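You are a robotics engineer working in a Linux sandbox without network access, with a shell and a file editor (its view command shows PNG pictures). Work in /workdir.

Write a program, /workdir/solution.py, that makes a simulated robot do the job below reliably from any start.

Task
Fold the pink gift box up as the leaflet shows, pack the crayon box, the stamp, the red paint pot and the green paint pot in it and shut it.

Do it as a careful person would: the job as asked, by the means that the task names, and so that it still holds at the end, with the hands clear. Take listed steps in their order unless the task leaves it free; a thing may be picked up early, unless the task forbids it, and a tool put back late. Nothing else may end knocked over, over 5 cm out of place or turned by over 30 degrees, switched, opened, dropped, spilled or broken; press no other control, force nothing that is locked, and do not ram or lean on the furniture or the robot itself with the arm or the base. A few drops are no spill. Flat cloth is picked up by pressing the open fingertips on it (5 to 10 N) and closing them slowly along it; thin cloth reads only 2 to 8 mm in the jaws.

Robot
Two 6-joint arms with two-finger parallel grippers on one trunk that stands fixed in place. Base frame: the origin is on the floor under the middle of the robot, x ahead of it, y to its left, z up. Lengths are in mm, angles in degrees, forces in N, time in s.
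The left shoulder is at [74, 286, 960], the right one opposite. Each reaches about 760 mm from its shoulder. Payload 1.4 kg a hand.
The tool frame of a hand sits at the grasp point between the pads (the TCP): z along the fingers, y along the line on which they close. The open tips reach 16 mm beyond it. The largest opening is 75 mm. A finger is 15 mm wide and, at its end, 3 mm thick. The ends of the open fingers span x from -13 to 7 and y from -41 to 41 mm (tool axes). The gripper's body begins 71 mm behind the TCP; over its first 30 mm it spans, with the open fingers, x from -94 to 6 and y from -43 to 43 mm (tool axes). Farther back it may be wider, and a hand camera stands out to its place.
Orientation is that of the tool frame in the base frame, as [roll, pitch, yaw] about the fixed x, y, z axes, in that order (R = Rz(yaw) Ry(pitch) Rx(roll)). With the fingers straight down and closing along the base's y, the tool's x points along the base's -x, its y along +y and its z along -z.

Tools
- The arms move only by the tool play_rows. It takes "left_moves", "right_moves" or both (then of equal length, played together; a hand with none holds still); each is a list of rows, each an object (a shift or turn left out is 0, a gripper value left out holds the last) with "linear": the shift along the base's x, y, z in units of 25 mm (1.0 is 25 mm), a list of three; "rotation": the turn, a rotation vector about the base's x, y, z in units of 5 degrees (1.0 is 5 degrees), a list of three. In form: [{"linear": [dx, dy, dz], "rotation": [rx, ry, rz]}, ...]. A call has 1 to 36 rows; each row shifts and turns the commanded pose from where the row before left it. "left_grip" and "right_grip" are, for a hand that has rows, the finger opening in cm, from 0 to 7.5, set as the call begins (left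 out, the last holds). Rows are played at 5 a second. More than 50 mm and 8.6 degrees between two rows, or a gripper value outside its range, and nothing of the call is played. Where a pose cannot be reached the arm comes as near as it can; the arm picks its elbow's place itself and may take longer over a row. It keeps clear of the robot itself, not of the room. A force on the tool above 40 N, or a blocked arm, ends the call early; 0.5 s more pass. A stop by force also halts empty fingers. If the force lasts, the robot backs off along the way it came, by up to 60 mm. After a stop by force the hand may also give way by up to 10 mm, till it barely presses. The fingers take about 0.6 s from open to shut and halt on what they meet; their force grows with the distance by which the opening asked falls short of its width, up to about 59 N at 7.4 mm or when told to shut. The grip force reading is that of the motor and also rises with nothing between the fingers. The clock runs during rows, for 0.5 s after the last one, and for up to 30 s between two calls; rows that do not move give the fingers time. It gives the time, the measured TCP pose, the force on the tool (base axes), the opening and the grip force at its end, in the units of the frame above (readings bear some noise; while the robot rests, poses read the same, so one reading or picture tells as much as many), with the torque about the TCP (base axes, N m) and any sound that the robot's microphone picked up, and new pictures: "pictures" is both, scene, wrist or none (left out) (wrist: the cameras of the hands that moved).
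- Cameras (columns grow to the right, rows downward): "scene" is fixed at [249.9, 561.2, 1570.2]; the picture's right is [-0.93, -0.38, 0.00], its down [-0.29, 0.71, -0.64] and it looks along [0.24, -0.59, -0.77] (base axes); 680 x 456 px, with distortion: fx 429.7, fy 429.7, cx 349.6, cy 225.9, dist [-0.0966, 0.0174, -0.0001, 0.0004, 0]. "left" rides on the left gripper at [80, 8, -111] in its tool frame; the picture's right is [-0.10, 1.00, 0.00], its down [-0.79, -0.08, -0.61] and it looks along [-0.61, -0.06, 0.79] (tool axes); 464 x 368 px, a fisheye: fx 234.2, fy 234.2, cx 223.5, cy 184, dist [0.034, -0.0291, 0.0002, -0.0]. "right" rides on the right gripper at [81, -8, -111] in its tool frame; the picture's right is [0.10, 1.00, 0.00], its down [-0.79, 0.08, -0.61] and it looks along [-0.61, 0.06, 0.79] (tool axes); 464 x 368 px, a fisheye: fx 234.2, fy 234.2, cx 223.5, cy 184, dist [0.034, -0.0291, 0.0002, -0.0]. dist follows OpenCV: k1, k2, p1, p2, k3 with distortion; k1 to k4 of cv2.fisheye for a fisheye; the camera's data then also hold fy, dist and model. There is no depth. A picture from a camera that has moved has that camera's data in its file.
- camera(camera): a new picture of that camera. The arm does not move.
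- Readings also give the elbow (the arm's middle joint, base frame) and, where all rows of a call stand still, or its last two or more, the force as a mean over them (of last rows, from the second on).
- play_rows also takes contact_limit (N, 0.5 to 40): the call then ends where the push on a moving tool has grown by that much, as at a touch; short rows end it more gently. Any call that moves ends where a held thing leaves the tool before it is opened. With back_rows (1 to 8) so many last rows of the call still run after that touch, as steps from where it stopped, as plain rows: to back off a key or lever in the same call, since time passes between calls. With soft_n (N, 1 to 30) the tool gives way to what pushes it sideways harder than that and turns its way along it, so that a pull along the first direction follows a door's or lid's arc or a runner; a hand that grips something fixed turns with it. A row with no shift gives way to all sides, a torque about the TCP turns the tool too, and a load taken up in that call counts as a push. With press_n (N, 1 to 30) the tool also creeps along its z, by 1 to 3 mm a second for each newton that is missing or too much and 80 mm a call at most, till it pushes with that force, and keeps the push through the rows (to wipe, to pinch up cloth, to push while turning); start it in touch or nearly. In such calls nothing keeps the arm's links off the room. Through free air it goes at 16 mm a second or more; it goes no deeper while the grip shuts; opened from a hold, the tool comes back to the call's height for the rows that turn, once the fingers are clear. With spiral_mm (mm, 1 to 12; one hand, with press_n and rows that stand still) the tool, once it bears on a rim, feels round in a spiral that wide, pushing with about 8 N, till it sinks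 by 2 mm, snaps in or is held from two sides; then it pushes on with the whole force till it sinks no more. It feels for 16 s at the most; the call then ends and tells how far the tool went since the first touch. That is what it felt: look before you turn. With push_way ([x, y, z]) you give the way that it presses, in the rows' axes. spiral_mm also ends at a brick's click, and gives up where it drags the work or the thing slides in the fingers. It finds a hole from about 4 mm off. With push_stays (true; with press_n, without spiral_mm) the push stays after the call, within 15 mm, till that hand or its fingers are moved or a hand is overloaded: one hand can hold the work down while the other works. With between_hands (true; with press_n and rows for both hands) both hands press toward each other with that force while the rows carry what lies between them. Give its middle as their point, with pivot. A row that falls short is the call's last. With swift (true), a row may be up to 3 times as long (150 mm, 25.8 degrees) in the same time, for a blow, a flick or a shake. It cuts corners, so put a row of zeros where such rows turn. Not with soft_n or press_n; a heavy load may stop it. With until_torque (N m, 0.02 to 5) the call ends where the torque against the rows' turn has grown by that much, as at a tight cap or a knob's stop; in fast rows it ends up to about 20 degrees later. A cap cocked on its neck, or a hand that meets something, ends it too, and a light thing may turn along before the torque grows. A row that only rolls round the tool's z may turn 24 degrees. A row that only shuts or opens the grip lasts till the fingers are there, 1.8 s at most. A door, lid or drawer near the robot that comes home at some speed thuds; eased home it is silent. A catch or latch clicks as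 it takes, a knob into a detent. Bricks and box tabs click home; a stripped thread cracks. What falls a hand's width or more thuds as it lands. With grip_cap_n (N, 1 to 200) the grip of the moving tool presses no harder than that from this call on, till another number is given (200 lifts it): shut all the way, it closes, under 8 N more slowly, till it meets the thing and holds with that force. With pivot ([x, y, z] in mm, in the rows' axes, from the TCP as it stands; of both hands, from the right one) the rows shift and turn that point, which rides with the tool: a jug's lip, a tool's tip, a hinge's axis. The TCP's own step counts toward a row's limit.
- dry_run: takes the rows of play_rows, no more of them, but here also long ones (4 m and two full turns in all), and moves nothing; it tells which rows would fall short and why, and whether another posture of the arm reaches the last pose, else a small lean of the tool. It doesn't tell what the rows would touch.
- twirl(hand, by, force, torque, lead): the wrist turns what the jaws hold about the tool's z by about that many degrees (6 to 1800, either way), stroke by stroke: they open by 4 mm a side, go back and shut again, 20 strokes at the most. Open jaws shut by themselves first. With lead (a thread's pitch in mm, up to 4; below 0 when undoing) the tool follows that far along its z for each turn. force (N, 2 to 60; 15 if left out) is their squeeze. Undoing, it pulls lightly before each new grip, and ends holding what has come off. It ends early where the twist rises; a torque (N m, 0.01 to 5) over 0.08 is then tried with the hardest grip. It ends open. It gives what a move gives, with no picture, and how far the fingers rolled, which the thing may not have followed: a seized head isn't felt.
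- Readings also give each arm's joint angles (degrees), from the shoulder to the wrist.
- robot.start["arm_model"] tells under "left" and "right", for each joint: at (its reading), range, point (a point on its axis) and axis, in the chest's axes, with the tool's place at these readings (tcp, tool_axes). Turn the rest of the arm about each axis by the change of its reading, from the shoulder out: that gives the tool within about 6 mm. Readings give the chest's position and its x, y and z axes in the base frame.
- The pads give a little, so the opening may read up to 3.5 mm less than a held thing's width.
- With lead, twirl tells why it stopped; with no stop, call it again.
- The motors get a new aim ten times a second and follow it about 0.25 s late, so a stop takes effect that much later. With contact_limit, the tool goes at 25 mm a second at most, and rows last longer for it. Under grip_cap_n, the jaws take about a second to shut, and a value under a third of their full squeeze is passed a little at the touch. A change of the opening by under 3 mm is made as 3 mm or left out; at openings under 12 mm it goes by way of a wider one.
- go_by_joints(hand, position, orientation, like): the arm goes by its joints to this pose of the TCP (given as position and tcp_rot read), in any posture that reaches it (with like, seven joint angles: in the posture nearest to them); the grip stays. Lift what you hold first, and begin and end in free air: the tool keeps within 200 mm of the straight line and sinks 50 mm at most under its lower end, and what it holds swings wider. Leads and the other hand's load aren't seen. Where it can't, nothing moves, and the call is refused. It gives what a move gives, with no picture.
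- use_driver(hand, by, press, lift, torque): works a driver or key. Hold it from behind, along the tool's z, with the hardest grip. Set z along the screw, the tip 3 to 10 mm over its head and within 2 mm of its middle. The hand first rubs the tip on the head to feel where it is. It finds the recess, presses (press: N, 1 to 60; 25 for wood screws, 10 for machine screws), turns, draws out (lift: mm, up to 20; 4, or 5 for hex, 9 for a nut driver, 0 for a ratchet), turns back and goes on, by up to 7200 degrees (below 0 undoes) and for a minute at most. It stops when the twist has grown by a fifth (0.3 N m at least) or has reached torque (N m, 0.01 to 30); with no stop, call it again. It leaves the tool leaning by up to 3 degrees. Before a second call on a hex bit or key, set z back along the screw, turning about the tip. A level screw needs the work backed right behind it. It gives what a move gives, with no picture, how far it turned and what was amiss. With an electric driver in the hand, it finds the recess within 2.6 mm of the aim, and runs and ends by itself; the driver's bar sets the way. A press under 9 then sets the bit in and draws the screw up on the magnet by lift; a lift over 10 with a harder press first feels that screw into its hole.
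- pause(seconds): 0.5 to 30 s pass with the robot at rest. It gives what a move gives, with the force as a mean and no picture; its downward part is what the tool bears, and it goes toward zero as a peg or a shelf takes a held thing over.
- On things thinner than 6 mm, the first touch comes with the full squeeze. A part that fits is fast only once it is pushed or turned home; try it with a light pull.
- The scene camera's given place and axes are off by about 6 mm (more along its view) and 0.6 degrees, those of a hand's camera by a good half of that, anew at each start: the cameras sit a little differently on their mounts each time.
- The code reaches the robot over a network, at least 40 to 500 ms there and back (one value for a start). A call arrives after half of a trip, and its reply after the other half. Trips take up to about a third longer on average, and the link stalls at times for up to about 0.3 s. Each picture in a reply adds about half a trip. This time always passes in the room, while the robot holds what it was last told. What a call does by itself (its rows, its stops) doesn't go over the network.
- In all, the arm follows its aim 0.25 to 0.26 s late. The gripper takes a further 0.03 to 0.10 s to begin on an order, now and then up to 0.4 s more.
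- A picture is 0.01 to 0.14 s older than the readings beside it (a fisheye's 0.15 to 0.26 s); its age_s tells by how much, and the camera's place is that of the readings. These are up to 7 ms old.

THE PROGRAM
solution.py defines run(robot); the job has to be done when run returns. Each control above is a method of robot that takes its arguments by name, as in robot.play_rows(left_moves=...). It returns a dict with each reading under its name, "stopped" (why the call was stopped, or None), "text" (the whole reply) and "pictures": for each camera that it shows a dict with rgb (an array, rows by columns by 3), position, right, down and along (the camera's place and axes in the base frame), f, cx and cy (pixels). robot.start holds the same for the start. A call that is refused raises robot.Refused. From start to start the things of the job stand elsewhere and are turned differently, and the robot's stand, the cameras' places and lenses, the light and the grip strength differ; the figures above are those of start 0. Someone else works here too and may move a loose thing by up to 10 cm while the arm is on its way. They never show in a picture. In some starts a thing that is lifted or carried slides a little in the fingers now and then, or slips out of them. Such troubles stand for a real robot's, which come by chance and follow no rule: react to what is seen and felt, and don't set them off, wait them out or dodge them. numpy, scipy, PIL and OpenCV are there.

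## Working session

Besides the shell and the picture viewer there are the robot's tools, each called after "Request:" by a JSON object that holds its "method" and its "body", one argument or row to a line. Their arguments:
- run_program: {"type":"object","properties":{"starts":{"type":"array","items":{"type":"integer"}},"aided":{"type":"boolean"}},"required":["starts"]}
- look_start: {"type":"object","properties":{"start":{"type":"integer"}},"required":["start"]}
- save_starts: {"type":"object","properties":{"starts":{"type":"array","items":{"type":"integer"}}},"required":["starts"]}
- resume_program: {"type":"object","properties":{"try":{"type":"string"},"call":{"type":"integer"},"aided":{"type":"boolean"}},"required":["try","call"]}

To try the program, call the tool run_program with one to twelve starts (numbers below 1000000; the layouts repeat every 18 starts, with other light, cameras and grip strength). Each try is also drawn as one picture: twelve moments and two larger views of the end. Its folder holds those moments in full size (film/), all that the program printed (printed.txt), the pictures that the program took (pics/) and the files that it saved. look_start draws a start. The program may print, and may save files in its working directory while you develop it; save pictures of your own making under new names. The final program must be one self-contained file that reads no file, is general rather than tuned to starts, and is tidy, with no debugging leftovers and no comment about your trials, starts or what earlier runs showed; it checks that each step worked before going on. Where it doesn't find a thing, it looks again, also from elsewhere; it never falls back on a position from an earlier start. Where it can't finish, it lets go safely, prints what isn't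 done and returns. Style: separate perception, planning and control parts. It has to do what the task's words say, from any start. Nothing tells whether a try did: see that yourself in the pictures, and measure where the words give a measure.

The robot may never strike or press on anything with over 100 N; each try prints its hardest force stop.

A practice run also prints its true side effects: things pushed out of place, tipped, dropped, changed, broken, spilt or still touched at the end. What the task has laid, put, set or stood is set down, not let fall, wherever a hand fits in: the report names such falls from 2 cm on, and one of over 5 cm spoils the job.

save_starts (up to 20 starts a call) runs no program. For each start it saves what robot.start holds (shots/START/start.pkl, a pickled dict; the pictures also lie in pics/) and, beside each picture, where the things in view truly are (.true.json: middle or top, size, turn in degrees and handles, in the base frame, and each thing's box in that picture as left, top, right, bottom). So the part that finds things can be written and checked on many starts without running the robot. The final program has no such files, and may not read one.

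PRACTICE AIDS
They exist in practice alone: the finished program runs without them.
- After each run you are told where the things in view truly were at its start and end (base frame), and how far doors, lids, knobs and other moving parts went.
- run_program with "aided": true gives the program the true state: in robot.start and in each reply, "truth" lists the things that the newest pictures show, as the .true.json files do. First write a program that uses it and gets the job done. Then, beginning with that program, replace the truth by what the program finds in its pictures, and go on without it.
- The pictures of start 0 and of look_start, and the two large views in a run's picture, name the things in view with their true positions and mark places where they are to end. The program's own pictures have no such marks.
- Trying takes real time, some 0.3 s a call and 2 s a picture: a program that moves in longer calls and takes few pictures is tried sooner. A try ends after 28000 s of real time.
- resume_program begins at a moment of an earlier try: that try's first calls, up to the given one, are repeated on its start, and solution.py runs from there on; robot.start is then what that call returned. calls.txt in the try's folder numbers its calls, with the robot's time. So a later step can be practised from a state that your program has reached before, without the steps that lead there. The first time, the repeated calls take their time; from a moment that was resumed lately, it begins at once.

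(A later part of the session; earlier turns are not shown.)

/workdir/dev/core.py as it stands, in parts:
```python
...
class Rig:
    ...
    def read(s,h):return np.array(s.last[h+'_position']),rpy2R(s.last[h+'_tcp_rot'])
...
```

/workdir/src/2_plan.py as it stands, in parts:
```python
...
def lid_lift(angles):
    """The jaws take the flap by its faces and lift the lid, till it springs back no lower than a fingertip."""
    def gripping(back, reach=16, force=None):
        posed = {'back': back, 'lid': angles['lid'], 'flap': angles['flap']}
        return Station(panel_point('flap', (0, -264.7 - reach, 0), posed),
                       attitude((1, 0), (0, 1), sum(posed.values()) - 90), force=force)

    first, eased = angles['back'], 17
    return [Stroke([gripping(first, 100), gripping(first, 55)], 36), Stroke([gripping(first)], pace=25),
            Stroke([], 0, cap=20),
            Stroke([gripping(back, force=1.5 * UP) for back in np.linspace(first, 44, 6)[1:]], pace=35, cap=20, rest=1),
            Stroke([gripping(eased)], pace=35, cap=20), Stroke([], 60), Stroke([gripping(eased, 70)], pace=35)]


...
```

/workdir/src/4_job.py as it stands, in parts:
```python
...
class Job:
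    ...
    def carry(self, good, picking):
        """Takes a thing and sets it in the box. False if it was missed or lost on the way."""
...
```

```bash
cd /workdir; cat src/1_see.py; cat src/3_act.py
```

```text
# ======================================================================================
# Perception
# ======================================================================================

FINGERTIP = vec(7, 2, 16)       # the corner of a finger that its camera sees; y is counted from the pad


def camera_mount(hand):
    side = mirror(hand)
    u, _, v = np.linalg.svd(np.array([[-0.098 * side, -0.787, -0.609], [0.995, -0.078 * side, -0.06 * side],
                                      [0, -0.612, 0.791]]))
    return vec(80, 8 * side, -111), u @ v


def sample(image, pixels, outside=np.nan):
    """The image's values at these pixels."""
    flat = pixels.reshape(-1, 2).astype(np.float32)
    padded = np.pad(flat, ((0, -len(flat) % 512 or 512), (0, 0))).reshape(-1, 512, 2)
    values = cv2.remap(image, padded, None, cv2.INTER_LINEAR, borderMode=cv2.BORDER_CONSTANT,
                       borderValue=(outside,) * 3)
    return values.reshape(-1, *image.shape[2:])[:len(flat)].reshape(*pixels.shape[:-1], *image.shape[2:])


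def disc(size):
    return cv2.getStructuringElement(cv2.MORPH_ELLIPSE, (size, size))


class View:
    """One picture, with its lens, its place and the colour measures that are read from it."""

    def __init__(self, picture):
        self.fisheye = picture['model'] == 'fisheye'
        self.k = np.array(picture['dist'], float)
        self.focal, self.centre = vec(picture['f'], picture['fy']), vec(picture['cx'], picture['cy'])
        u, _, v = np.linalg.svd(np.column_stack([picture['right'], picture['down'], picture['along']]))
        self.eye, self.axes = np.array(picture['position'], float), u @ v
        self.rgb = cv2.GaussianBlur(np.asarray(picture['rgb'], np.float32), (0, 0), 0.7)
        self.value = self.rgb.max(-1)
        magenta = self.rgb[..., 0] + self.rgb[..., 2] - 2 * self.rgb[..., 1]
        smooth = cv2.GaussianBlur(magenta, (0, 0), 1.2)
        grey = (smooth > -0.08 * self.value - 3) & (smooth < 0.24 * self.value + 5)
        dark = (grey & (self.value < 0.42 * np.percentile(self.value, 90))).astype(np.uint8)
        robot = cv2.dilate(cv2.morphologyEx(dark, cv2.MORPH_OPEN, disc(9)), disc(17)) & dark
        self.hidden = cv2.dilate(robot, disc(5)) > 0
        self.magenta = np.where(self.hidden, np.nan, magenta).astype(np.float32)
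        pink = np.clip((magenta / (self.value + 60) - 0.04) / 0.08, 0, 1)
        self.pink = cv2.GaussianBlur(np.where(self.hidden, 0, 2 * pink - 1).astype(np.float32), (0, 0), 2)

    def lens(self, points):
        """Pixels of points given in the camera's axes."""
        k = self.k
        if self.fisheye:
            radius = np.hypot(points[..., 0], points[..., 1]) + 1e-9
            angle = np.arctan2(radius, points[..., 2])
            bent = np.where(angle > 1.3, 9, angle * np.polyval([*k[::-1], 1], angle * angle))
            return points[..., :2] * (bent / radius)[..., None] * self.focal + self.centre
        flat = points[..., :2] / np.maximum(points[..., 2:], 1e-3)
        square = np.minimum((flat * flat).sum(-1, keepdims=True), 2.0)
        return flat * np.polyval([k[4], k[1], k[0], 1], square) * self.focal + self.centre

    def project(self, points):
        return self.lens((points - self.eye) @ self.axes)


def fingertip_error(view, hand, gap):
    """How far the fingertips lie from where the camera's given mount puts them, or None if unclear."""
    place, axes = camera_mount(hand)
    tips = np.array([FINGERTIP * [1, side, 1] + [0, side * gap / 2, 0] for side in (-1, 1)])
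    found = []
    for x0, y0 in view.lens((tips - place) @ axes).round().astype(int) - [30, 22]:
        patch = cv2.resize(view.value[y0:y0 + 56, x0:x0 + 60], None, fx=4, fy=4, interpolation=cv2.INTER_CUBIC)
        finger, ground = np.percentile(patch[-30:], 12), np.median(patch[:60])
        labels = cv2.connectedComponents((patch < (finger + ground) / 2).astype(np.uint8))[1]
        if ground - finger < 60 or not labels[-1].any():
            return None
        rows, columns = np.nonzero(labels == np.bincount(labels[-1][labels[-1] > 0]).argmax())
        top = rows.min()
        if top < 4 or np.ptp(columns[rows < top + 24]) > 50:
            return None
        found.append([x0 + (columns[rows < top + 10].mean() + 0.5) / 4 - 0.5, y0 + (top + 0.5) / 4 - 0.5])
    fit = least_squares(lambda shift: (view.lens((tips + shift - place) @ axes) - found).ravel(), np.zeros(3))
    return fit.x if abs(fit.fun).max() < 1 and np.linalg.norm(fit.x) < 16 else None


# Spread of an arm's errors: joint zeros, tool pose, give under torque, backlash, pose of the arm's foot.
ARM_SPREAD = np.array([[1, 1, 1, 3, 3, 3], [4, 4, 4, 0.5, 0.5, 0.5], [0.01, 0.1, 0.2, 0.5, 0.5, 0.5],
                       [0.01, 0.01, 0.01, 0.2, 0.3, 0.3], [8, 8, 8, 0.6, 0.6, 0.6]])


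def erring_pose(errors, q, hand, torques):
    """The true pose of the frame that carries the camera, given the arm's errors."""
    zeros, tool, give, backlash, foot = errors.reshape(5, 6) * ARM_SPREAD
    position, rotation = forward(q + zeros + give * torques + backlash * np.tanh(torques / 0.05), hand)
    base, tilt = shoulder(hand) - 60 * UP, turn(foot[3:])
    return base + tilt @ (position + rotation @ tool[:3] - base) + foot[:3], tilt @ rotation @ turn(tool[3:])


class Outline:
    """The edges of the box that a view should show: steps from pink to not pink, and cut edges on pink."""

    def __init__(self, view, box, angles, chosen):
        rotations, shifts = panel_frames(angles)
        self.origin = vec(box[0], box[1], TABLE)
        self.rotations, self.shifts = rot_z(box[2]) @ rotations, shifts @ rot_z(box[2]).T + self.origin
        frames = self.rotations[BLANK.frame[chosen]]
        point = np.einsum('nij,nj->ni', frames, BLANK.point[chosen]) + self.shifts[BLANK.frame[chosen]]
        out, face, slot = np.einsum('nij,nj->ni', frames, BLANK.out[chosen]), frames[..., 2], BLANK.slot[chosen]
        distance = np.linalg.norm(view.eye - point, axis=1)
        toward, along = (view.eye - point) / distance[:, None], np.cross(face, out)
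        across = unit(np.cross(along, toward))
        width = np.where(slot, 5 * abs((out * across).sum(1)), CARD * abs((face * across).sum(1)))
        beside = across * (width / 2 + 2.5 * distance / view.focal[0])[:, None]
        hits = BLANK.first_hit(self.rotations, self.shifts, view.eye,
                               np.vstack([point, point - beside, point + beside])).reshape(3, -1)
        before, behind = np.isfinite(hits[1]), np.isfinite(hits[2])
        cut_shows = BLANK.cut[chosen] & ((toward * out).sum(1) > 0.15) | slot
        step = (before != behind) & (abs((along * toward).sum(1)) < 0.93)
        line = before & behind & cut_shows & (width * view.focal[0] / distance > 1.3)
        keep = (step | line) & (hits[0] > 1 - 4 / distance)
        across *= np.where(before, 1, -1)[:, None]
        point += across * (width * np.where(line, 0, np.where(cut_shows, -0.17, 0.5)))[:, None]
        self.point, self.across, self.line = point[keep], across[keep], line[keep]
        self.rides_on = BLANK.rides_on[chosen][keep]
        self.pixel = view.project(self.point)
        tangent = unit(view.project(self.point + along[keep]) - self.pixel)
        self.normal = tangent[:, ::-1] * [1, -1]
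        self.scale = ((view.project(self.point + self.across) - self.pixel) * self.normal).sum(1)
        self.normal *= np.sign(self.scale)[:, None]
        self.scale = abs(self.scale)
        self.width = width[keep] * self.scale

    def measure(self, view, span):
        """Per point: how far off (pixels) the best edge within span lies, if there is one, and if it is in sight."""
        span = np.broadcast_to(span, len(self.point))
        offsets = np.arange(-np.ceil(span.max(initial=1)), np.ceil(span.max(initial=1)) + 0.1, 0.5)
        centre = self.pixel[:, None] + self.normal[:, None] * offsets[:, None]
        reach = (self.normal * np.where(self.line, self.width / 2 + 2.2, 2)[:, None])[:, None]
        near, middle, far = (sample(view.magenta, centre + k * reach) for k in (-1, 0, 1))
        rim, line = np.minimum(near, far), self.line[:, None]
        response = np.where(line, (near + far) / 2 - middle, near - far)
        clear = np.where(line, (rim > 15) & (rim - middle > 0.2 * (rim + 20)),
                         (near > 12) & (near - far > 0.45 * (abs(near) + abs(far) + 20)))
        away = abs(offsets) / span[:, None]
        merit = np.where(clear & (away <= 1), response * (1 - 0.4 * away ** 2), 0)
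        best = merit.argmax(1)
        peak = np.where(clear & (abs(offsets - offsets[best][:, None]) < 2.1), response, 0)
        weight = np.maximum(peak - 0.7 * peak.max(1, keepdims=True), 0)
        return (weight @ offsets / (weight.sum(1) + 1e-9), merit.max(1) > 0,
                np.isfinite(response[:, len(offsets) // 2]))

    def slopes(self, view):
        """How each point's pixel moves with the camera's pose, and with the box's pose and its angles."""
        def about(origin):
            return np.radians(np.cross(self.point - origin, self.across))

        columns = [self.across[:, 0], self.across[:, 1], about(self.origin)[:, 2]]
        for j, (_, point, out) in enumerate(HINGES.values()):
            rotation = self.rotations[j + 1]
            swing = about(rotation @ vec(*point, 0) + self.shifts[j + 1]) @ rotation @ vec(out[1], -out[0], 0)
            columns.append(swing * self.rides_on[:, j])
        scale = self.scale[:, None]
        return -np.hstack([self.across, about(view.eye)]) * scale, np.column_stack(columns) * scale


def search_box(view, box, angles, reach, swing, fine=False):
    """The box's place within reach and swing that best parts pink from not pink, and how well it does."""
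    outline = Outline(view, box, angles, slice(None, None, 2))
    point, across = outline.point[~outline.line] - outline.origin, outline.across[~outline.line]
    step = 4 if fine else 10
    grid = np.arange(-np.ceil(reach / step), np.ceil(reach / step) + 1) * step
    shifts = np.stack(np.meshgrid(grid, grid, [0]), -1).reshape(-1, 1, 3)
    best = (-np.inf, box)
    for yaw in np.arange(-np.ceil(swing * 3 / step), np.ceil(swing * 3 / step) + 1) * step / 3:
        inside, outside = (
            sample(view.pink, view.project((point + k * step * across) @ rot_z(yaw).T + outline.origin + shifts), 0)
            for k in (-1, 1))
        score = (np.minimum(inside, -outside) + 0.5 * (inside - outside)).sum(1) / (2 * len(point))
        score -= 0.02 * ((shifts[:, 0] ** 2).sum(1) / reach ** 2 + (yaw / swing) ** 2)
        if score.max() > best[0]:
            best = (score.max(), box + [*shifts[score.argmax(), 0, :2], yaw])
    return best if fine else search_box(view, best[1], angles, 10, 3, True)


class Estimate:
    """A Kalman filter over both arms' errors, the box's place (x, y, yaw) and its panels' angles."""

    ARM = {'left': slice(0, 30), 'right': slice(30, 60)}
    BOX, ANGLES, SHAPE, SLOP = slice(60, 63), slice(63, 77), slice(60, 77), slice(77, 83)

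    def __init__(self):
        self.mean = np.zeros(83)
        self.cov = np.diag(np.r_[np.ones(60), 400, 400, 16, np.full(14, 0.1), np.ones(6)])
        self.tip_errors = {hand: [] for hand in HANDS}
        self.unsure = {}

    @property
    def box(self):
        return self.mean[self.BOX].copy()

    def box_frame(self):
        return vec(*self.box[:2], TABLE), rot_z(self.box[2])

    def angle(self, name):
        return self.mean[self.ANGLES][PANELS.index(name)]

    def tool_pose(self, q, hand):
        position, rotation = erring_pose(self.mean[self.ARM[hand]], q, hand, gravity_torques(q, hand))
        return position + rotation @ np.median(self.tip_errors[hand] or [np.zeros(3)], 0), rotation

    def _reset(self, index, value, spread):
        self.mean[index], self.cov[index, :], self.cov[:, index] = value, 0, 0
        self.cov[index, index] = spread ** 2

    def box_moved(self, spread, to=None):
        """The box may have shifted by about this much, from where it was or from where it was taken to."""
        if to is not None:
            self.mean[self.BOX] = to
        self.cov[self.BOX, self.BOX] += np.diag([spread, spread, spread / 3]) ** 2

    def panel_moved(self, name, guess, low=None, high=None, spread=4):
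        """The panel should now stand at about guess; with low and high, the next views search that range."""
        self._reset(63 + PANELS.index(name), guess, spread)
        if low is not None:
            self.unsure[name] = (low, high)

    def _place_camera(self, view, state, q, hand, torques):
        """Puts the view where this state has it, and tells how its pose changes with the arm's errors."""
        place, axes = camera_mount(hand)

        def camera(errors):
            position, rotation = erring_pose(errors, q, hand, torques)
            return position + rotation @ place, rotation @ axes

        errors = state[self.ARM[hand]]
        eye, frame = camera(errors)
        view.eye, view.axes = eye + state[self.SLOP][:3], turn(state[self.SLOP][3:]) @ frame
        nudged = [camera(errors + 0.01 * nudge) for nudge in np.eye(30)]
        return np.array([[*(e - eye), *turn_of(f @ frame.T)] for e, f in nudged]).T / 0.01

    def locate(self, view, hand, q):
        """Puts a hand camera's view where the arm's estimated errors have it."""
        self._place_camera(view, self.mean * (np.arange(83) < 77), q, hand, gravity_torques(q, hand))
        return view

    def _fit(self, view, state, arm, chosen, spans):
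        """Moves the state until the chosen edges fit the view. Gives it with its covariance."""
        prior = np.linalg.inv(self.cov)
        for span in spans:
            camera_slopes = self._place_camera(view, state, *arm)
            outline = Outline(view, state[self.BOX], state[self.ANGLES], chosen)
            error, found, _ = outline.measure(view, span)
            by_camera, by_shape = outline.slopes(view)
            slopes = np.zeros((len(error), len(state)))
            slopes[:, self.ARM[arm[1]]], slopes[:, self.SLOP] = by_camera @ camera_slopes, by_camera
            slopes[:, self.SHAPE] = by_shape
            step = np.zeros(len(state))
            for loose in (span, span / 2.5, span / 5):
                misfit = (error - slopes @ step) / max(loose, 0.8)
                weight = found / (1 + misfit ** 2) ** 2 / (1 + outline.scale ** 2 + (span / 4) ** 2)
                information = prior + slopes.T @ (slopes * weight[:, None])
                step = np.linalg.solve(information, slopes.T @ (weight * error) - prior @ (state - self.mean))
            state = state + step
        self._place_camera(view, state, *arm)
        return state, np.linalg.inv(information)

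    @staticmethod
    def _support(view, box, angles, chosen, span):
        """How many of the chosen edge points are found, and how many are in sight."""
        error, found, in_sight = Outline(view, box, angles, chosen).measure(view, span)
        return (found * in_sight * (1 - 0.5 * (error / span) ** 2)).sum(), in_sight.sum()

    def _scan(self, view, state, name):
        """The panel's best supported angle, or None where the view doesn't show it."""
        j = PANELS.index(name)
        angles, guess, best = state[self.ANGLES].copy(), self.angle(name), (3.0, None)
        for angles[j] in np.arange(self.unsure[name][0], self.unsure[name][1] + 1, 2.0):
            found, in_sight = self._support(view, state[self.BOX], angles, BLANK.rides_on[:, j], 3.0)
            score = found - 0.3 * in_sight - abs(angles[j] - guess) / 30
            if score > best[0]:
                best = (score, angles[j])
        return best[1]

    def _steady(self):
        return ~BLANK.rides_on[:, [PANELS.index(name) for name in self.unsure]].any(1)

    def _match(self, view, arm):
        """The state that fits the view's steady edges, and the share of them that it explains."""
        state, own = self.mean.copy(), self.ARM[arm[1]]
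        camera_slopes = self._place_camera(view, state, *arm)
        doubt = np.sqrt(np.diag(camera_slopes @ self.cov[own, own] @ camera_slopes.T)[3:].sum() * 25
                        + np.diag(self.cov)[self.BOX] @ [0.5, 0.5, 4])
        spans = (10, 6, 4, 3)
        if doubt > 6:
            state[self.BOX] = search_box(view, self.box, state[self.ANGLES], min(3 * doubt, 140), min(doubt, 30))[1]
            spans = (22, 16, 12) + spans
        state, _ = self._fit(view, state, arm, self._steady(), spans)
        found, in_sight = self._support(view, state[self.BOX], state[self.ANGLES], self._steady(), 2.5)
        self.quality = (found, in_sight, doubt)
        return state, found / max(in_sight, 30)

    def absorb(self, view, hand, q, gap):
        """Takes in a hand camera's view. False, with the box left where it was, if the view does not show it."""
        tip_error = fingertip_error(view, hand, gap) if gap > 45 else None
        if tip_error is not None:
            self.tip_errors[hand].append(tip_error)
        for i, spread in enumerate((0.6, 0.6, 0.6, 0.12, 0.12, 0.12)):
            self._reset(77 + i, 0, spread)
        arm, cov = (q, hand, gravity_torques(q, hand)), self.cov.copy()
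        state, share = self._match(view, arm)
        if share < 0.6:
            self.box_moved(35)
            elsewhere, its_share = self._match(view, arm)
            if its_share > max(0.65, share + 0.15):
                state, share = elsewhere, its_share
            else:
                self.cov = cov
        if share < 0.45:
            return False
        self._place_camera(view, state, *arm)
        for name in [name for name in PANELS if name in self.unsure]:
            angle = self._scan(view, state, name)
            if angle is not None:
                state[63 + PANELS.index(name)] = angle
                self.panel_moved(name, angle)
                del self.unsure[name]
        self.mean, self.cov = self._fit(view, state, arm, self._steady(), (4, 3, 3))
        drift = np.r_[np.zeros(63), np.full(14, 0.1), np.zeros(6)]
        drift[self.ARM[hand]][:6] = (0.04 / ARM_SPREAD[0]) ** 2
        self.cov += np.diag(drift)
        return True


def plan_view(view, image, xs, ys, height, outside=0):
    """The image as it lies on a level plane this far above the table, with rows along x and columns along y."""
    x, y = np.meshgrid(xs, ys, indexing='ij')
    return sample(image, view.project(np.stack([x, y, np.full(x.shape, TABLE + height)], -1)), outside)


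def table_edge(scene):
    """The x of the table's near edge: where the top's colour begins."""
    xs, ys = np.arange(150, 560, 3.0), np.arange(-100, 600, 5.0)
    colours = np.log(plan_view(scene, scene.rgb, xs, ys, 0) + 8)
    top = np.median(colours[(plan_view(scene, scene.magenta, xs, ys, 0) < -8) & (xs[:, None] > 340)], 0)
    shade = (colours - top).mean(-1)
    alike = (np.linalg.norm(colours - top - shade[..., None], axis=-1) < 0.06) & (abs(shade) < 0.5)
    share = cv2.morphologyEx(alike.astype(np.uint8), cv2.MORPH_OPEN, disc(5)).mean(1)
    return xs[np.argmax(share > 0.05)]


# Hue and how far it may be off, least and most saturation.
COLOURS = {'red': (0, 16, 0.5, 1), 'green': (130, 42, 0.36, 1), 'yellow': (51, 14, 0.42, 1),
           'wood': (28, 19, 0.17, 0.64), 'white': (0, 180, 0, 0.3)}


def coloured(view, name):
    """For each pixel, how surely it shows this colour on a face that is turned up to the light."""
    hue, saturation, value = cv2.split(cv2.cvtColor(view.rgb, cv2.COLOR_RGB2HSV))
    middle, off, least, most = COLOURS[name]
    lit = {'green': 0.2, 'red': 0.4}.get(name, 0.6) * np.percentile(value, 90)
    return ((abs(wrap(hue - middle)) <= off) & (saturation >= least) & (saturation <= most)) * np.minimum(
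        value / lit, 1).astype(np.float32) ** 2


def find_good(view, good, near, reach):
    """The foot and the yaw of a thing within reach of a place and at its level, or None."""
    step = 1.5 if reach < 100 else 2.5
    half = int((good.length / 2 + 20) / step)
    grid = np.arange(-half - int(reach / step), half + int(reach / step) + 1) * step
    rim, middle = (plan_view(view, coloured(view, name), near[0] + grid, near[1] + grid, near[2] + good.height)
                   for name in (good.rim, good.middle))
    x, y = np.mgrid[-half:half + 1, -half:half + 1] * step

    def share(image, zone):
        return cv2.matchTemplate(image, (zone / zone.sum()).astype(np.float32), cv2.TM_CCORR)

    best = (0.85, None)
    for yaw in range(0, good.period or 1, 3 if reach < 100 else 10):
        along, across = (abs(x * axis[0] + y * axis[1]) for axis in (cos_sin(yaw), cos_sin(yaw + 90)))
        depth = np.minimum(good.length / 2 - along, good.width / 2 - across)
        band, core = 6, 13
        if not good.period:
            depth, band, core = good.width / 2 - np.hypot(x, y), 4, 4.5
        on_rim, in_middle = share(rim, (depth >= 0) & (depth < band)), share(middle, depth >= core)
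        score = (on_rim + in_middle - 0.6 * share(rim, (depth < 0) & (depth > -6))) * (np.minimum(on_rim, in_middle) > 0.3)
        if score.max() > best[0]:
            i, j = np.unravel_index(score.argmax(), score.shape)
            best = (score.max(), (near + [grid[i + half], grid[j + half], 0], yaw))
    find_good.score = best[0]
    return best[1]


# ======================================================================================
# Control: playing strokes on soft arms
# ======================================================================================

LONGEST_PULL = 0.085    # m by which a command may lie beyond the tool before the arm counts as blocked


class Halted(Trouble):
    """A move ended early."""


class Arms:
    """Moves the hands to true poses, allowing for the arms' estimated errors and for their give."""

    def __init__(self, robot, estimate):
        self.robot, self.estimate, self.readings = robot, estimate, robot.start
        self.command = {hand: self.read_pose(hand) for hand in HANDS}
        self.clicks = 0

    def read_pose(self, hand):
        roll, pitch, yaw = self.readings[hand + '_tcp_rot']
        return vec(*self.readings[hand + '_position']), rot_z(yaw) @ rot_y(pitch) @ rot_x(roll)

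    def joints(self, hand):
        return inverse(self.read_pose(hand), hand)

    def gap(self, hand):
        return self.readings[hand + '_finger_gap']

    def station(self, hand, box, spot=TIP):
        """Where the hand is, in the frame of this box."""
        position, rotation = self.estimate.tool_pose(self.joints(hand), hand)
        back = rot_z(-box[2])
        return Station(back @ (position + rotation @ spot - [box[0], box[1], TABLE]), back @ rotation, spot)

    def picture(self, camera):
        return View(self.robot.camera(camera=camera)['pictures'][camera])

    def aim(self, hand, station, box):
        """The pose to command so that the hand truly is at the station and exerts its force."""
        position, rotation = wanted = placed(station, box)
        for _ in range(3):
            reached = self.estimate.tool_pose(inverse((position, rotation), hand), hand)
            position, rotation = position + wanted[0] - reached[0], wanted[1] @ reached[1].T @ rotation
        q = inverse((position, rotation), hand)
        if station.force is not None:
            bearing = station.spot if station.bearing is None else station.bearing
            give = lever_arms(q, hand, position + rotation @ bearing) @ rot_z(box[2]) @ station.force / JOINT_STIFFNESS
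            pull = np.linalg.norm(give @ lever_arms(q, hand, position))
            q = q + np.degrees(give) * min(1, LONGEST_PULL / (pull + 1e-9))
        return forward(np.clip(q, JOINT_LOW, JOINT_HIGH), hand)

    def _rows(self, hand, poses, pace):
        """Rows from the commanded pose through these poses. Wide turns follow the joints, without sinking."""
        rows, last = [], self.command[hand]
        for pose in poses:
            between = []
            if np.linalg.norm(turn_of(pose[1] @ last[1].T)) > 25:
                floor = min(last[0][2], pose[0][2])
                joints = np.linspace(inverse(last, hand), inverse(pose, hand), 5)[1:-1]
                between = [(np.maximum(p, [-np.inf, -np.inf, floor]), r) for p, r in (forward(q, hand) for q in joints)]
            for step in between + [pose]:
                shift, rotation = step[0] - last[0], turn_of(step[1] @ last[1].T)
                count = int(max(np.linalg.norm(shift) / pace, np.linalg.norm(rotation) / 8.4)) + 1
                rows += [{'linear': (shift / count / 25).tolist(), 'rotation': (rotation / count / 5).tolist()}] * count
                last = step
        return rows

    def _send(self, hand, rows, stroke):
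        """Plays rows and gives the reason why they ended early, if they did."""
        grip = {} if stroke.gap is None else {hand + '_grip': float(np.clip(stroke.gap, 0, 75)) / 10}
        for first in range(0, len(rows), 36):
            try:
                self.readings = self.robot.play_rows(**{hand + '_moves': rows[first:first + 36]}, **grip,
                                                     grip_cap_n=stroke.cap)
            except self.robot.Refused as refusal:
                return str(refusal)
            self.clicks += 'click' in self.readings['text']
            if self.readings['stopped'] or 'out of reach' in self.readings['text']:
                return self.readings['stopped'] or 'out of reach'
        return None

    def play(self, hand, strokes, box=None, carrying=False):
        """Plays strokes that are given in the frame of the box as it is estimated, or of another one."""
        box = self.estimate.box if box is None else box
        for stroke in strokes:
            poses = [self.aim(hand, station, box) for station in stroke.stations] or [self.command[hand]]
            for tries_left in (2, 1, 0):
                rows = self._rows(hand, poses, stroke.pace) + [{'linear': [0, 0, 0]}] * stroke.rest
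                stopped = self._send(hand, rows, stroke)
                self.command[hand] = self.read_pose(hand) if stopped else poses[-1]
                if not stopped:
                    break
                if carrying or 'left the tool' not in stopped or not tries_left:
                    raise Halted(f'the {hand} hand was halted ({stopped})')
                poses = poses[np.argmin([np.linalg.norm(pose[0] - self.command[hand][0]) for pose in poses]):]

    def follow(self, hand, strokes, most=11):
        """Pushes along strokes of one station each, against a load that is known only roughly.

        The aim stays two stations ahead of the hand, and a hand that lags pushes harder, by up to most.
        Tells whether it got to the end.
        """
        box, extra, reached = self.estimate.box, np.zeros(3), 0
        path = [stroke.stations[0] for stroke in strokes]
        for _ in range(len(path) + 10):
            ahead = min(reached + 2, len(path) - 1)
            goal = path[ahead]
            self.play(hand, [strokes[ahead]._replace(stations=[goal._replace(force=goal.force + extra)])])
            if ahead == len(path) - 1:
                return True
            position, rotation = self.read_pose(hand)
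            levers = lever_arms(self.joints(hand), hand, position + rotation @ goal.spot) @ rot_z(box[2])
            here = self.station(hand, box, goal.spot).point
            lag = goal.point - here
            extra = extra + 0.8e-3 * np.linalg.solve(levers.T @ (levers / JOINT_STIFFNESS[:, None]), lag)
            extra *= min(1, most / (np.linalg.norm(extra) + 1e-9))
            reached += np.argmin([np.linalg.norm(station.point - here) for station in path[reached:ahead + 2]])
            self.note(hand, goal, lag, extra, reached)
        return False

    def note(self, *what):
        pass

    def withdraw(self, hand, gap):
        """Opens the jaws and lifts the hand straight up from where it is."""
        here = self.station(hand, BASE_FRAME)
        above = here._replace(point=vec(*here.point[:2], max(here.point[2] + 30, 90)))
        self.play(hand, [Stroke([here._replace(point=here.point + 2 * UP)], gap), Stroke([above], pace=25)], BASE_FRAME)

    def attempt(self, hand, strokes, box=None, gap=None):
        """Plays the strokes and tells whether they ran through. If not, the hand is withdrawn with that gap."""
        try:
            self.play(hand, strokes, box)
        except Halted:
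            self.withdraw(hand, gap)
            return False
        return True
```

```bash
cd /workdir; cat dev/h.py; cat dev/mock2.py; cat dev/mock.py; cat dev/m.sh; cat solution.py; cat dev/tlay.py; cat dev/sheet.py
```

```text
"""practice harness: loads src/*.py, spies on the robot, keeps checkpoints"""
import glob,pickle,time,sys,os,threading
for _f in sorted(glob.glob('/workdir/src/[0-9]_*.py')):exec(compile(open(_f).read(),_f,'exec'))
np.set_printoptions(precision=1,suppress=True,linewidth=170)
TN={'front':'front wall','top':'wall top','inner':'inner wall','back':'back wall','lid':'lid','flap':'lid flap'}
for _m,_w in(('-','right'),('+','left')):TN.update({'side'+_m:_w+' side','front ear'+_m:_w+' front ear','back ear'+_m:_w+' back ear','wing'+_m:_w+' lid wing'})
SH={n:''.join(w[0] for w in n.strip('+-').split())+n[-1] if n[-1] in'+-' else n for n in PANELS}
def watchdog(spy,total,idle=200):
    t0=time.time()
    def w():
        for _ in range(100000):
            time.sleep(2)
            if time.time()-t0>total or time.time()-spy.beat>idle:
                print('WATCHDOG',flush=True);import faulthandler;faulthandler.dump_traceback(sys.stderr)
                import _thread;_thread.interrupt_main();time.sleep(20);os._exit(3)
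    threading.Thread(target=w,daemon=True).start()
def key(r):return np.r_[r['t']*.3,r['left_position'],r['right_position'],r['left_finger_gap']*.3,r['right_finger_gap']*.3]
class Spy:
    def __init__(s,robot,total=1500):
        s.r=robot;s.start=robot.start;s.Refused=robot.Refused;s.last=robot.start;s.truth={};s.fresh={};s.job=None;s.beat=time.time();s.n=0;s.blob=None;s.snaps=0
        s.note(robot.start);watchdog(s,total);s.f=open('ck.pkl','wb');s.mock=type(robot).__name__=='Mock'
    def note(s,r):
        s.beat=time.time()
        if 'left_position' in r:s.last=r
        if r.get('truth'):s.fresh={x['name']:x for x in r['truth']};s.truth.update(s.fresh)
    def keep(s):
        j=s.job
        if j is None:return
        blob=pickle.dumps(({k:v for k,v in j.__dict__.items() if k not in('arms','estimate')},j.estimate.__dict__,s.truth))
        pickle.dump((key(s.last),{k:v for k,v in j.arms.__dict__.items() if k not in('robot','estimate','readings')},None if blob==s.blob else blob,{k:v for k,v in s.last.items() if k not in('pictures','truth','arm_model')}),s.f);s.blob=blob;s.f.flush()
    def __getattr__(s,name):
        def call(**k):
            s.keep();r=getattr(s.r,name)(**k);s.note(r);s.n+=1
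            for l in r['text'].split('\n'):
                if ':' not in l[:26] and 'joints allow' not in l and l.strip() and name!='camera' or any(w in l for w in('sound','click','reach','short','heard')):print('   >>',s.n,l[:170])
            if name=='camera' and not s.mock:
                p=dict(r['pictures'][k['camera']]);p['rgb']=cv2.imencode('.png',p['rgb'])[1]
                pickle.dump(dict(cam=k['camera'],pic=p,last={k:v for k,v in s.last.items() if k!='pictures'},truth=s.truth,est=s.job.estimate.__dict__),open('snap%03d.pkl'%s.snaps,'wb'))
            s.snaps+=name=='camera'
            return r
        return call
    def restore(s,run):
        best=None
        for e in records(run):
            d=abs(e[0]-key(s.start)).max()
            if best is None or d<=best[0]+1e-6:best=(d,e)
        j=s.job;a,b,t=pickle.loads(best[1][2]);j.__dict__.update(a);j.estimate.__dict__.update(b);j.arms.__dict__.update(best[1][1]);s.truth={**t,**s.truth};print('restored %.1f'%best[0])
def records(run):
    f=open(glob.glob('/workdir/runs/%03d_*/ck.pkl'%run)[0],'rb');blob=None
    for _ in range(5000):
        try:e=pickle.load(f)
        except EOFError:return
        blob=e[2] or blob;yield e[0],e[1],blob,e[3]
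_aim=Arms.aim
def _aim2(s,hand,station,box):
    m=joint_margin(placed(station,box),hand)
    if m<2:print('   MARGIN',hand,round(m,1),station.point,inverse(placed(station,box),hand))
    return _aim(s,hand,station,box)
Arms.aim=_aim2
def _note(s,hand,goal,lag,extra,u):
    j=DevJob.spy.job
    if j.spy.mock:return
    print('   f',u,(goal.point-lag).round(),'lag',lag.round(),'F',(goal.force+extra)[1:],'gap %.0f gf %.0f'%(s.gap(hand),s.readings[hand+'_gripper_force']))
    j.nf=getattr(j,'nf',0)+1
    if getattr(j,'watch',None) and j.nf%j.watch[1]==0:j.true('',j.watch[0])
Arms.note=_note
def true_box(T):b=T['pink gift box'];return vec(*b['centre'][:2],b['yaw']-180)
class DevJob(Job):
    def __init__(s,robot,run=None,total=1500):
        spy=Spy(robot,total);super().__init__(spy);spy.job=s;DevJob.spy=spy
        if run is not None and robot.start['t']>0:spy.restore(run)
    def glance(s,hand):
        E=s.estimate;un=list(E.unsure)
        if s.spy.mock:E.unsure.clear();s.arms.clicks+=1;return True
        ok=super().glance(hand);T=s.spy.truth;txt=''
        if T:
            e=E.box-true_box(T);e[2]=wrap(e[2]);F=s.spy.fresh;txt=str(e)
            for n in PANELS:
                a=F.get('pink gift box '+TN[n],{}).get('now')
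                if a is not None and(n in un or abs(a-E.angle(n))>4):txt+=' %s %.0f/%.0f'%(SH[n],E.angle(n),a)
        else:txt=str(E.box)+' '.join(' %s %.0f'%(SH[n],E.angle(n)) for n in un)
        print(' see%d'%(s.spy.snaps-1),'t%.0f'%s.spy.last['t'],hand[0],'ok' if ok else 'NO','%d/%d'%E.quality[:2],txt,'?%s'%list(E.unsure) if E.unsure else '');return ok
    def spot(s,name,near,reach):
        if s.spy.mock:
            t=s.spy.truth[name];k=s.__dict__.setdefault('mk',{}).setdefault(name,[vec(*t['centre'][:2],8),t['yaw']])
            if reach==90:k[0]=k[0]-50*unit(k[0]-vec(60,-300,8))
            if near[1]>-20:k[:]=[near,s.estimate.box[2]]
            return tuple(k)
        r=super().spot(name,near,reach);t=s.spy.fresh.get(name)
        print(' spot%d'%(s.spy.snaps-1),'t%.0f'%s.spy.last['t'],name[:5],r and(r[0],r[1],s.in_box(r[0]) if r[0][1]>-30 else ''),'err %s %.0f'%(r[0][:2]-t['centre'][:2],wrap(r[1]-t['yaw'],GOODS[name].period or 1)) if t and r else '');return r
    def true(s,tag='',cam='scene',adopt=False):
        s.arms.picture(cam);F=s.spy.fresh;T=s.spy.truth
        A={n:F['pink gift box '+TN[n]]['now'] for n in PANELS if 'pink gift box '+TN[n] in F}
        print(' TRUE%d'%(s.spy.snaps-1),tag,true_box(T),'z',T['pink gift box']['centre'][2],' '.join('%s=%.0f'%(SH[n],a) for n,a in A.items() if abs(a-getattr(s,'shown',{}).get(n,0))>.9))
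        s.shown={**getattr(s,'shown',{}),**{n:a for n,a in A.items() if abs(a-getattr(s,'shown',{}).get(n,0))>.9}}
        if adopt:
            for n,a in A.items():s.estimate.panel_moved(n,a,spread=1);s.estimate.unsure.pop(n,None)
    def sync(s,h):
        L=s.spy.last;s.arms.readings=s.spy.go_by_joints(hand=h,position=list(L[h+'_position']),orientation=list(L[h+'_tcp_rot']),like=list(L[h+'_joint angles']))
        r=L[h+'_tcp_rot'];s.arms.command[h]=(vec(*L[h+'_position']),rot_z(r[2])@rot_y(r[1])@rot_x(r[0]))
    def st(s,tag,h):
        x=s.arms.station(h,s.estimate.box);L=s.spy.last
        print('  ',tag,h[0],'tip',x.point,'lean',-np.degrees(np.arcsin(x.attitude[:2,2])),'F',rot_z(-s.estimate.box[2])@L[h+'_ft_force'],'gap',L[h+'_finger_gap'],'gf',L[h+'_gripper_force'],'t%.0f'%L['t'])
    def trace(s,h,strokes,cam=None,skip=0):
        for i,k in enumerate(strokes):
            s.arms.play(h,[k])
            if i>=skip:
                s.st('s%d'%i,h)
                if cam:s.true('',cam)
def split(strokes,n=1):
    out=[]
    for k in strokes:
        S=k.stations
        out+=[k._replace(stations=S[i:i+n]) for i in range(0,len(S),n)] or [k]
    return out
def main(robot,plan,run=None,total=1500):
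    j=DevJob(robot,run,total)
    try:plan(j)
    except Trouble as e:print('TROUBLE',e)
    j.spy.keep();print('calls',j.spy.n,'t',j.spy.last['t'])
import sys,importlib.util
sys.path.insert(0,'/workdir/dev')
from mock import *
import h
r=Mock(int(sys.argv[1])%18)
if len(sys.argv)>2:
    E=list(h.records(int(sys.argv[2])));e=E[-1] if len(sys.argv)<4 else min(E,key=lambda e:abs(e[3]['t']-float(sys.argv[3])))
    r.s.update(e[3]);r.s['truth']=list(pickle.loads(e[2])[2].values());r.s['text']='';r.start=dict(r.s)
sp=importlib.util.spec_from_file_location('sol','/workdir/solution.py');m=importlib.util.module_from_spec(sp);sp.loader.exec_module(m)
os.makedirs('/tmp/mock',exist_ok=True);os.chdir('/tmp/mock');m.run(r);print('MOCK DONE')
import sys,os,pickle,json,importlib.util
sys.path.insert(0,'/workdir/dev')
from kin import *
class Mock:
    class Refused(Exception):pass
    def __init__(s,i):
        s.start=pickle.load(open(f'/workdir/shots/{i}/start.pkl','rb'));T={}
        for c in['scene','left','right']:
            for t in json.load(open(f'/workdir/shots/{i}/pics/000_{c}.true.json'))['things']:T[t['name']]=t
        s.start['truth']=list(T.values());s.s=dict(s.start);s.s['text']='';s.n=0
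    def out(s):
        s.n+=1
        if s.n>3000:raise SystemExit('too many calls')
        return dict(s.s)
    def put(s,h,P,R):
        q=ik(P,R,h)
        if margin(P,R,h)<0 and s.n!=getattr(s,'said',-1):s.said=s.n;print('   mock: unreachable',s.n,h,P.round(),None if q is None else q.round())
        s.s[h+'_position']=list(P);s.s[h+'_tcp_rot']=list(R2rpy(R))
        if q is not None:s.s[h+'_joint angles']=list(q[:2])+[0]+list(q[2:])
    def play_rows(s,**k):
        for h in('left','right'):
            rows=k.get(h+'_moves')
            if not rows:continue
            assert 1<=len(rows)<=36;json.dumps(k);n=len(rows)
            P=np.array(s.s[h+'_position']);R=rpy2R(s.s[h+'_tcp_rot'])
            for r in rows:
                d=25*np.array(r.get('linear',[0,0,0]));w=5*np.array(r.get('rotation',[0,0,0]))
                assert np.linalg.norm(d)<=50.01 and np.linalg.norm(w)<=8.61,(d,w)
                P=P+d;R=vr(w)@R;s.put(h,P,R)
            if h+'_grip' in k:assert 0<=k[h+'_grip']<=7.5;s.s[h+'_finger_gap']=k[h+'_grip']*10
        s.s['t']+=n*.2+.5;return s.out()
    def dry_run(s,**k):json.dumps(k);return {'text':'all rows can be played'}
    def camera(s,camera):return s.out()
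    def pause(s,seconds):s.s['t']+=seconds;return s.out()
    def go_by_joints(s,hand,position,orientation,like=None):s.put(hand,np.array(position),rpy2R(orientation));return s.out()
if __name__=='__main__':
    sp=importlib.util.spec_from_file_location('sol','/workdir/solution.py');m=importlib.util.module_from_spec(sp);sp.loader.exec_module(m)
    os.makedirs('/tmp/mock',exist_ok=True);os.chdir('/tmp/mock');r=Mock(int(sys.argv[1])%18)
    if len(sys.argv)>2:
        import glob;log=pickle.load(open(glob.glob('/workdir/runs/%03d_*/rig.pkl'%int(sys.argv[2]))[0],'rb'))
        e=log[-1] if len(sys.argv)<4 else min(log,key=lambda e:abs(e['t']-float(sys.argv[3])))
        for h,P in zip(('left','right'),e['key']):r.put(h,np.array(P),e['cmd'][h][1])
        r.s['t']=e['t'];r.s['truth']=list(e['truth'].values());r.start=dict(r.s)
    m.run(r);print('MOCK DONE calls',r.n,'t',r.s['t'])
#!/bin/bash
cd /workdir; timeout 100 python3 dev/mock2.py "$@" 2>&1 | grep -v -e ' tip \[' -e ' TRUE' | tail -12
import sys
sys.path.insert(0,'/workdir/dev')
from h import *
def plan(j):
    for s in ('find_box','fold_sides_and_wings','fold_front_ears','roll_front_wall','lock_front_wall','raise_back_wall','pack_goods'):
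        print('==',s,'call',j.spy.n,'t',j.spy.last['t']);getattr(j,s)()
def run(robot):main(robot,plan,None,2400)
import sys;sys.path.insert(0,'/workdir/dev')
from h import *
import json
def load(i):
    s=pickle.load(open(f'/workdir/shots/{i}/start.pkl','rb'));T={}
    for c in['scene','left','right']:
        for t in json.load(open(f'/workdir/shots/{i}/pics/000_{c}.true.json'))['things']:T[t['name']]=t
    return s,T
if __name__=='__main__':
  ims=[]
  for i in range(18):
    s,T=load(i);v=View(s['pictures']['scene']);xe=table_edge(v);b=T.get('goods board');tb=true_box(T);tb[2]=wrap(tb[2])
    p,q=(vec(*T[n]['centre']) for n in('stamp','crayon box'));u=unit((q-p)*[1,1,0]);C=np.array([p+.485*(q-p)+sx*130*u+sy*80*np.cross(UP,u) for sx in(1,-1) for sy in(1,-1)])
    print(i,'edge',xe,'box',tb,'board top corners',C[np.argsort(-C[:,1])[:2],:2].round().tolist(),'crayon',T['crayon box']['centre'][:2],T['crayon box']['yaw'])
    xs=np.arange(100,850,3.);ys=np.arange(-450,750,3.);im=np.ascontiguousarray(plan_view(v,v.rgb,xs,ys,0)[...,::-1].astype(np.uint8));im[int((xe-100)/3),::3]=(0,0,255)
    cv2.putText(im,str(i),(2,16),0,.6,(0,255,255),2);ims.append(im[::-1,::-1])
  cv2.imwrite('/tmp/m.png',np.vstack([np.hstack((ims+[ims[0]*0]*2)[i:i+4]) for i in range(0,20,4)]))
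import sys,pickle,glob,cv2,numpy as np
run=int(sys.argv[1]);ims=[]
for i in sys.argv[2:]:
    d=pickle.load(open(glob.glob('/workdir/runs/%03d_*/snap%03d.pkl'%(run,int(i)))[0],'rb'));im=cv2.imdecode(d['pic']['rgb'],1)[...,::-1].copy()
    if d['cam']=='scene':im=cv2.resize(im[140:416,200:548],(464,368),interpolation=cv2.INTER_CUBIC)
    cv2.putText(im,i,(4,18),0,.6,(0,255,255),2);ims.append(im)
c=3 if len(ims)!=4 else 2;ims+=[ims[0]*0]*(-len(ims)%c)
cv2.imwrite('/tmp/m.png',np.vstack([np.hstack(ims[i:i+c]) for i in range(0,len(ims),c)]))
```

```bash
cd /workdir; python3 - <<'E'
import re
p='dev/h.py';s=open(p).read()
s=s.replace("    def true(s,tag","""    def carry(s,good,picking):
        if s.spy.mock:s.arms.gap=lambda h:good.width
        r=super().carry(good,picking)
        if s.spy.mock:del s.arms.gap
        return r
    def true(s,tag""")
open(p,'w').write(s)
p='src/2_plan.py';s=open(p).read()
s=s.replace("gripping(first, 100), gripping(first, 55)","gripping(first, 78), gripping(first, 55)")
open(p,'w').write(s)
E
for i in 0 1 3 5 9 10 11 12 13 14 15 16 17; do echo "--- $i"; timeout 100 python3 dev/mock2.py $i 2>&1 | grep -v -e '^==' | awk '{k=$1$2$4$5; if(!(k in s)){print; s[k]=1}}' | head -12; done
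```

```text
--- 0
Traceback (most recent call last):
  File "/workdir/dev/mock2.py", line 10, in <module>
    os.makedirs('/tmp/mock',exist_ok=True);os.chdir('/tmp/mock');m.run(r);print('MOCK DONE')
                                                                 ~~~~~^^^
  File "/workdir/solution.py", line 7, in run
    def run(robot):main(robot,plan,None,2400)
                   ~~~~^^^^^^^^^^^^^^^^^^^^^^
  File "/workdir/dev/h.py", line 123, in main
    try:plan(j)
        ~~~~^^^
  File "/workdir/solution.py", line 6, in plan
    print('==',s,'call',j.spy.n,'t',j.spy.last['t']);getattr(j,s)()
--- 1
Traceback (most recent call last):
  File "/workdir/dev/mock2.py", line 10, in <module>
    os.makedirs('/tmp/mock',exist_ok=True);os.chdir('/tmp/mock');m.run(r);print('MOCK DONE')
                                                                 ~~~~~^^^
  File "/workdir/solution.py", line 7, in run
    def run(robot):main(robot,plan,None,2400)
                   ~~~~^^^^^^^^^^^^^^^^^^^^^^
  File "/workdir/dev/h.py", line 123, in main
    try:plan(j)
        ~~~~^^^
  File "/workdir/solution.py", line 6, in plan
    print('==',s,'call',j.spy.n,'t',j.spy.last['t']);getattr(j,s)()
--- 3
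Traceback (most recent call last):
  File "/workdir/dev/mock2.py", line 10, in <module>
    os.makedirs('/tmp/mock',exist_ok=True);os.chdir('/tmp/mock');m.run(r);print('MOCK DONE')
                                                                 ~~~~~^^^
  File "/workdir/solution.py", line 7, in run
    def run(robot):main(robot,plan,None,2400)
                   ~~~~^^^^^^^^^^^^^^^^^^^^^^
  File "/workdir/dev/h.py", line 123, in main
    try:plan(j)
        ~~~~^^^
  File "/workdir/solution.py", line 6, in plan
    print('==',s,'call',j.spy.n,'t',j.spy.last['t']);getattr(j,s)()
--- 5
Traceback (most recent call last):
  File "/workdir/dev/mock2.py", line 10, in <module>
    os.makedirs('/tmp/mock',exist_ok=True);os.chdir('/tmp/mock');m.run(r);print('MOCK DONE')
                                                                 ~~~~~^^^
  File "/workdir/solution.py", line 7, in run
    def run(robot):main(robot,plan,None,2400)
                   ~~~~^^^^^^^^^^^^^^^^^^^^^^
  File "/workdir/dev/h.py", line 123, in main
    try:plan(j)
        ~~~~^^^
  File "/workdir/solution.py", line 6, in plan
    print('==',s,'call',j.spy.n,'t',j.spy.last['t']);getattr(j,s)()
--- 9
   MARGIN left 1.4 [-50.2   0.    2.6] [ 26.7  72.   45.   86.6  81.7 -71.7]
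Traceback (most recent call last):
  File "/workdir/dev/mock2.py", line 10, in <module>
    os.makedirs('/tmp/mock',exist_ok=True);os.chdir('/tmp/mock');m.run(r);print('MOCK DONE')
                                                                 ~~~~~^^^
  File "/workdir/solution.py", line 7, in run
    def run(robot):main(robot,plan,None,2400)
                   ~~~~^^^^^^^^^^^^^^^^^^^^^^
  File "/workdir/dev/h.py", line 123, in main
    try:plan(j)
        ~~~~^^^
  File "/workdir/solution.py", line 6, in plan
--- 10
Traceback (most recent call last):
  File "/workdir/dev/mock2.py", line 10, in <module>
    os.makedirs('/tmp/mock',exist_ok=True);os.chdir('/tmp/mock');m.run(r);print('MOCK DONE')
                                                                 ~~~~~^^^
  File "/workdir/solution.py", line 7, in run
    def run(robot):main(robot,plan,None,2400)
                   ~~~~^^^^^^^^^^^^^^^^^^^^^^
  File "/workdir/dev/h.py", line 123, in main
    try:plan(j)
        ~~~~^^^
  File "/workdir/solution.py", line 6, in plan
    print('==',s,'call',j.spy.n,'t',j.spy.last['t']);getattr(j,s)()
--- 11
Traceback (most recent call last):
  File "/workdir/dev/mock2.py", line 10, in <module>
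    os.makedirs('/tmp/mock',exist_ok=True);os.chdir('/tmp/mock');m.run(r);print('MOCK DONE')
                                                                 ~~~~~^^^
  File "/workdir/solution.py", line 7, in run
    def run(robot):main(robot,plan,None,2400)
                   ~~~~^^^^^^^^^^^^^^^^^^^^^^
  File "/workdir/dev/h.py", line 123, in main
    try:plan(j)
        ~~~~^^^
  File "/workdir/solution.py", line 6, in plan
    print('==',s,'call',j.spy.n,'t',j.spy.last['t']);getattr(j,s)()
--- 12
Traceback (most recent call last):
  File "/workdir/dev/mock2.py", line 10, in <module>
    os.makedirs('/tmp/mock',exist_ok=True);os.chdir('/tmp/mock');m.run(r);print('MOCK DONE')
                                                                 ~~~~~^^^
  File "/workdir/solution.py", line 7, in run
    def run(robot):main(robot,plan,None,2400)
                   ~~~~^^^^^^^^^^^^^^^^^^^^^^
  File "/workdir/dev/h.py", line 123, in main
    try:plan(j)
        ~~~~^^^
  File "/workdir/solution.py", line 6, in plan
    print('==',s,'call',j.spy.n,'t',j.spy.last['t']);getattr(j,s)()
--- 13
Traceback (most recent call last):
  File "/workdir/dev/mock2.py", line 10, in <module>
    os.makedirs('/tmp/mock',exist_ok=True);os.chdir('/tmp/mock');m.run(r);print('MOCK DONE')
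                                                                 ~~~~~^^^
  File "/workdir/solution.py", line 7, in run
    def run(robot):main(robot,plan,None,2400)
                   ~~~~^^^^^^^^^^^^^^^^^^^^^^
  File "/workdir/dev/h.py", line 123, in main
    try:plan(j)
        ~~~~^^^
  File "/workdir/solution.py", line 6, in plan
    print('==',s,'call',j.spy.n,'t',j.spy.last['t']);getattr(j,s)()
--- 14
   MARGIN left 1.1 [-50.2   0.    2.6] [ 15.9  75.4  38.4  86.9  75.7 -56.7]
   MARGIN left -10.2 [-88.3   0.   88.2] [ 16.3  76.2  13.8  95.8  88.3 -73.8]
   mock: unreachable 69 left [567. 191. 841.] [ 16.  76.  14.  88.  88. -74.]
Traceback (most recent call last):
  File "/workdir/dev/mock2.py", line 10, in <module>
    os.makedirs('/tmp/mock',exist_ok=True);os.chdir('/tmp/mock');m.run(r);print('MOCK DONE')
                                                                 ~~~~~^^^
  File "/workdir/solution.py", line 7, in run
    def run(robot):main(robot,plan,None,2400)
                   ~~~~^^^^^^^^^^^^^^^^^^^^^^
  File "/workdir/dev/h.py", line 123, in main
    try:plan(j)
--- 15
Traceback (most recent call last):
  File "/workdir/dev/mock2.py", line 10, in <module>
    os.makedirs('/tmp/mock',exist_ok=True);os.chdir('/tmp/mock');m.run(r);print('MOCK DONE')
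                                                                 ~~~~~^^^
  File "/workdir/solution.py", line 7, in run
    def run(robot):main(robot,plan,None,2400)
                   ~~~~^^^^^^^^^^^^^^^^^^^^^^
  File "/workdir/dev/h.py", line 123, in main
    try:plan(j)
        ~~~~^^^
  File "/workdir/solution.py", line 6, in plan
    print('==',s,'call',j.spy.n,'t',j.spy.last['t']);getattr(j,s)()
--- 16
   MARGIN left 0.7 [-88.3   0.   88.2] [ 16.5  67.8  30.6  87.3  88.3 -73.6]
Traceback (most recent call last):
  File "/workdir/dev/mock2.py", line 10, in <module>
    os.makedirs('/tmp/mock',exist_ok=True);os.chdir('/tmp/mock');m.run(r);print('MOCK DONE')
                                                                 ~~~~~^^^
  File "/workdir/solution.py", line 7, in run
    def run(robot):main(robot,plan,None,2400)
                   ~~~~^^^^^^^^^^^^^^^^^^^^^^
  File "/workdir/dev/h.py", line 123, in main
    try:plan(j)
        ~~~~^^^
  File "/workdir/solution.py", line 6, in plan
--- 17
   mock: unreachable 8 left [210. 334. 740.] [-21.  15. 156.  13.  97.  69.]
   mock: unreachable 9 left [200. 332. 740.] [-21.  16. 156.  15.  97.  69.]
   mock: unreachable 14 left [211. 334. 740.] [-21.  15. 156.  13.  97.  69.]
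   mock: unreachable 15 left [202. 332. 740.] [-21.  16. 156.  15.  97.  69.]
   mock: unreachable 21 left [205. 332. 739.] [-20.  16. 155.  15.  97.  70.]
Traceback (most recent call last):
  File "/workdir/dev/mock2.py", line 10, in <module>
    os.makedirs('/tmp/mock',exist_ok=True);os.chdir('/tmp/mock');m.run(r);print('MOCK DONE')
                                                                 ~~~~~^^^
  File "/workdir/solution.py", line 7, in run
    def run(robot):main(robot,plan,None,2400)
                   ~~~~^^^^^^^^^^^^^^^^^^^^^^
```

```bash
cd /workdir; timeout 100 python3 dev/mock2.py 0 2>&1 | tail -22
```

```text
  File "/workdir/src/4_job.py", line 276, in pack
    if self.carry(good, pick_up(good, place - UP * deeper, heading)):
       ~~~~~~~~~~^^^^^^^^^^^^^^^^^^^^^^^^^^^^^^^^^^^^^^^^^^^^^^^^^^^
  File "/workdir/dev/h.py", line 93, in carry
    r=super().carry(good,picking)
  File "/workdir/src/4_job.py", line 288, in carry
    self.arms.play('right', picking[:3], BASE_FRAME)
    ~~~~~~~~~~~~~~^^^^^^^^^^^^^^^^^^^^^^^^^^^^^^^^^^
  File "/workdir/src/3_act.py", line 92, in play
    stopped = self._send(hand, rows, stroke)
  File "/workdir/src/3_act.py", line 76, in _send
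    self.readings = self.robot.play_rows(**{hand + '_moves': rows[first:first + 36]}, **grip,
                    ~~~~~~~~~~~~~~~~~~~~^^^^^^^^^^^^^^^^^^^^^^^^^^^^^^^^^^^^^^^^^^^^^^^^^^^^^
                                         grip_cap_n=stroke.cap)
                                         ^^^^^^^^^^^^^^^^^^^^^^
  File "/workdir/dev/h.py", line 33, in call
    s.keep();r=getattr(s.r,name)(**k);s.note(r);s.n+=1
    ~~~~~~^^
  File "/workdir/dev/h.py", line 30, in keep
    pickle.dump((key(s.last),{k:v for k,v in j.arms.__dict__.items() if k not in('robot','estimate','readings')},None if blob==s.blob else blob,{k:v for k,v in s.last.items() if k not in('pictures','truth','arm_model')}),s.f);s.blob=blob;s.f.flush()
    ~~~~~~~~~~~^^^^^^^^^^^^^^^^^^^^^^^^^^^^^^^^^^^^^^^^^^^^^^^^^^^^^^^^^^^^^^^^^^^^^^^^^^^^^^^^^^^^^^^^^^^^^^^^^^^^^^^^^^^^^^^^^^^^^^^^^^^^^^^^^^^^^^^^^^^^^^^^^^^^^^^^^^^^^^^^^^^^^^^^^^^^^^^^^^^^^^^^^^^^^^^^^^^^^^^^^^^^^^^^^^
AttributeError: Can't get local object 'DevJob.carry.<locals>.<lambda>'
```

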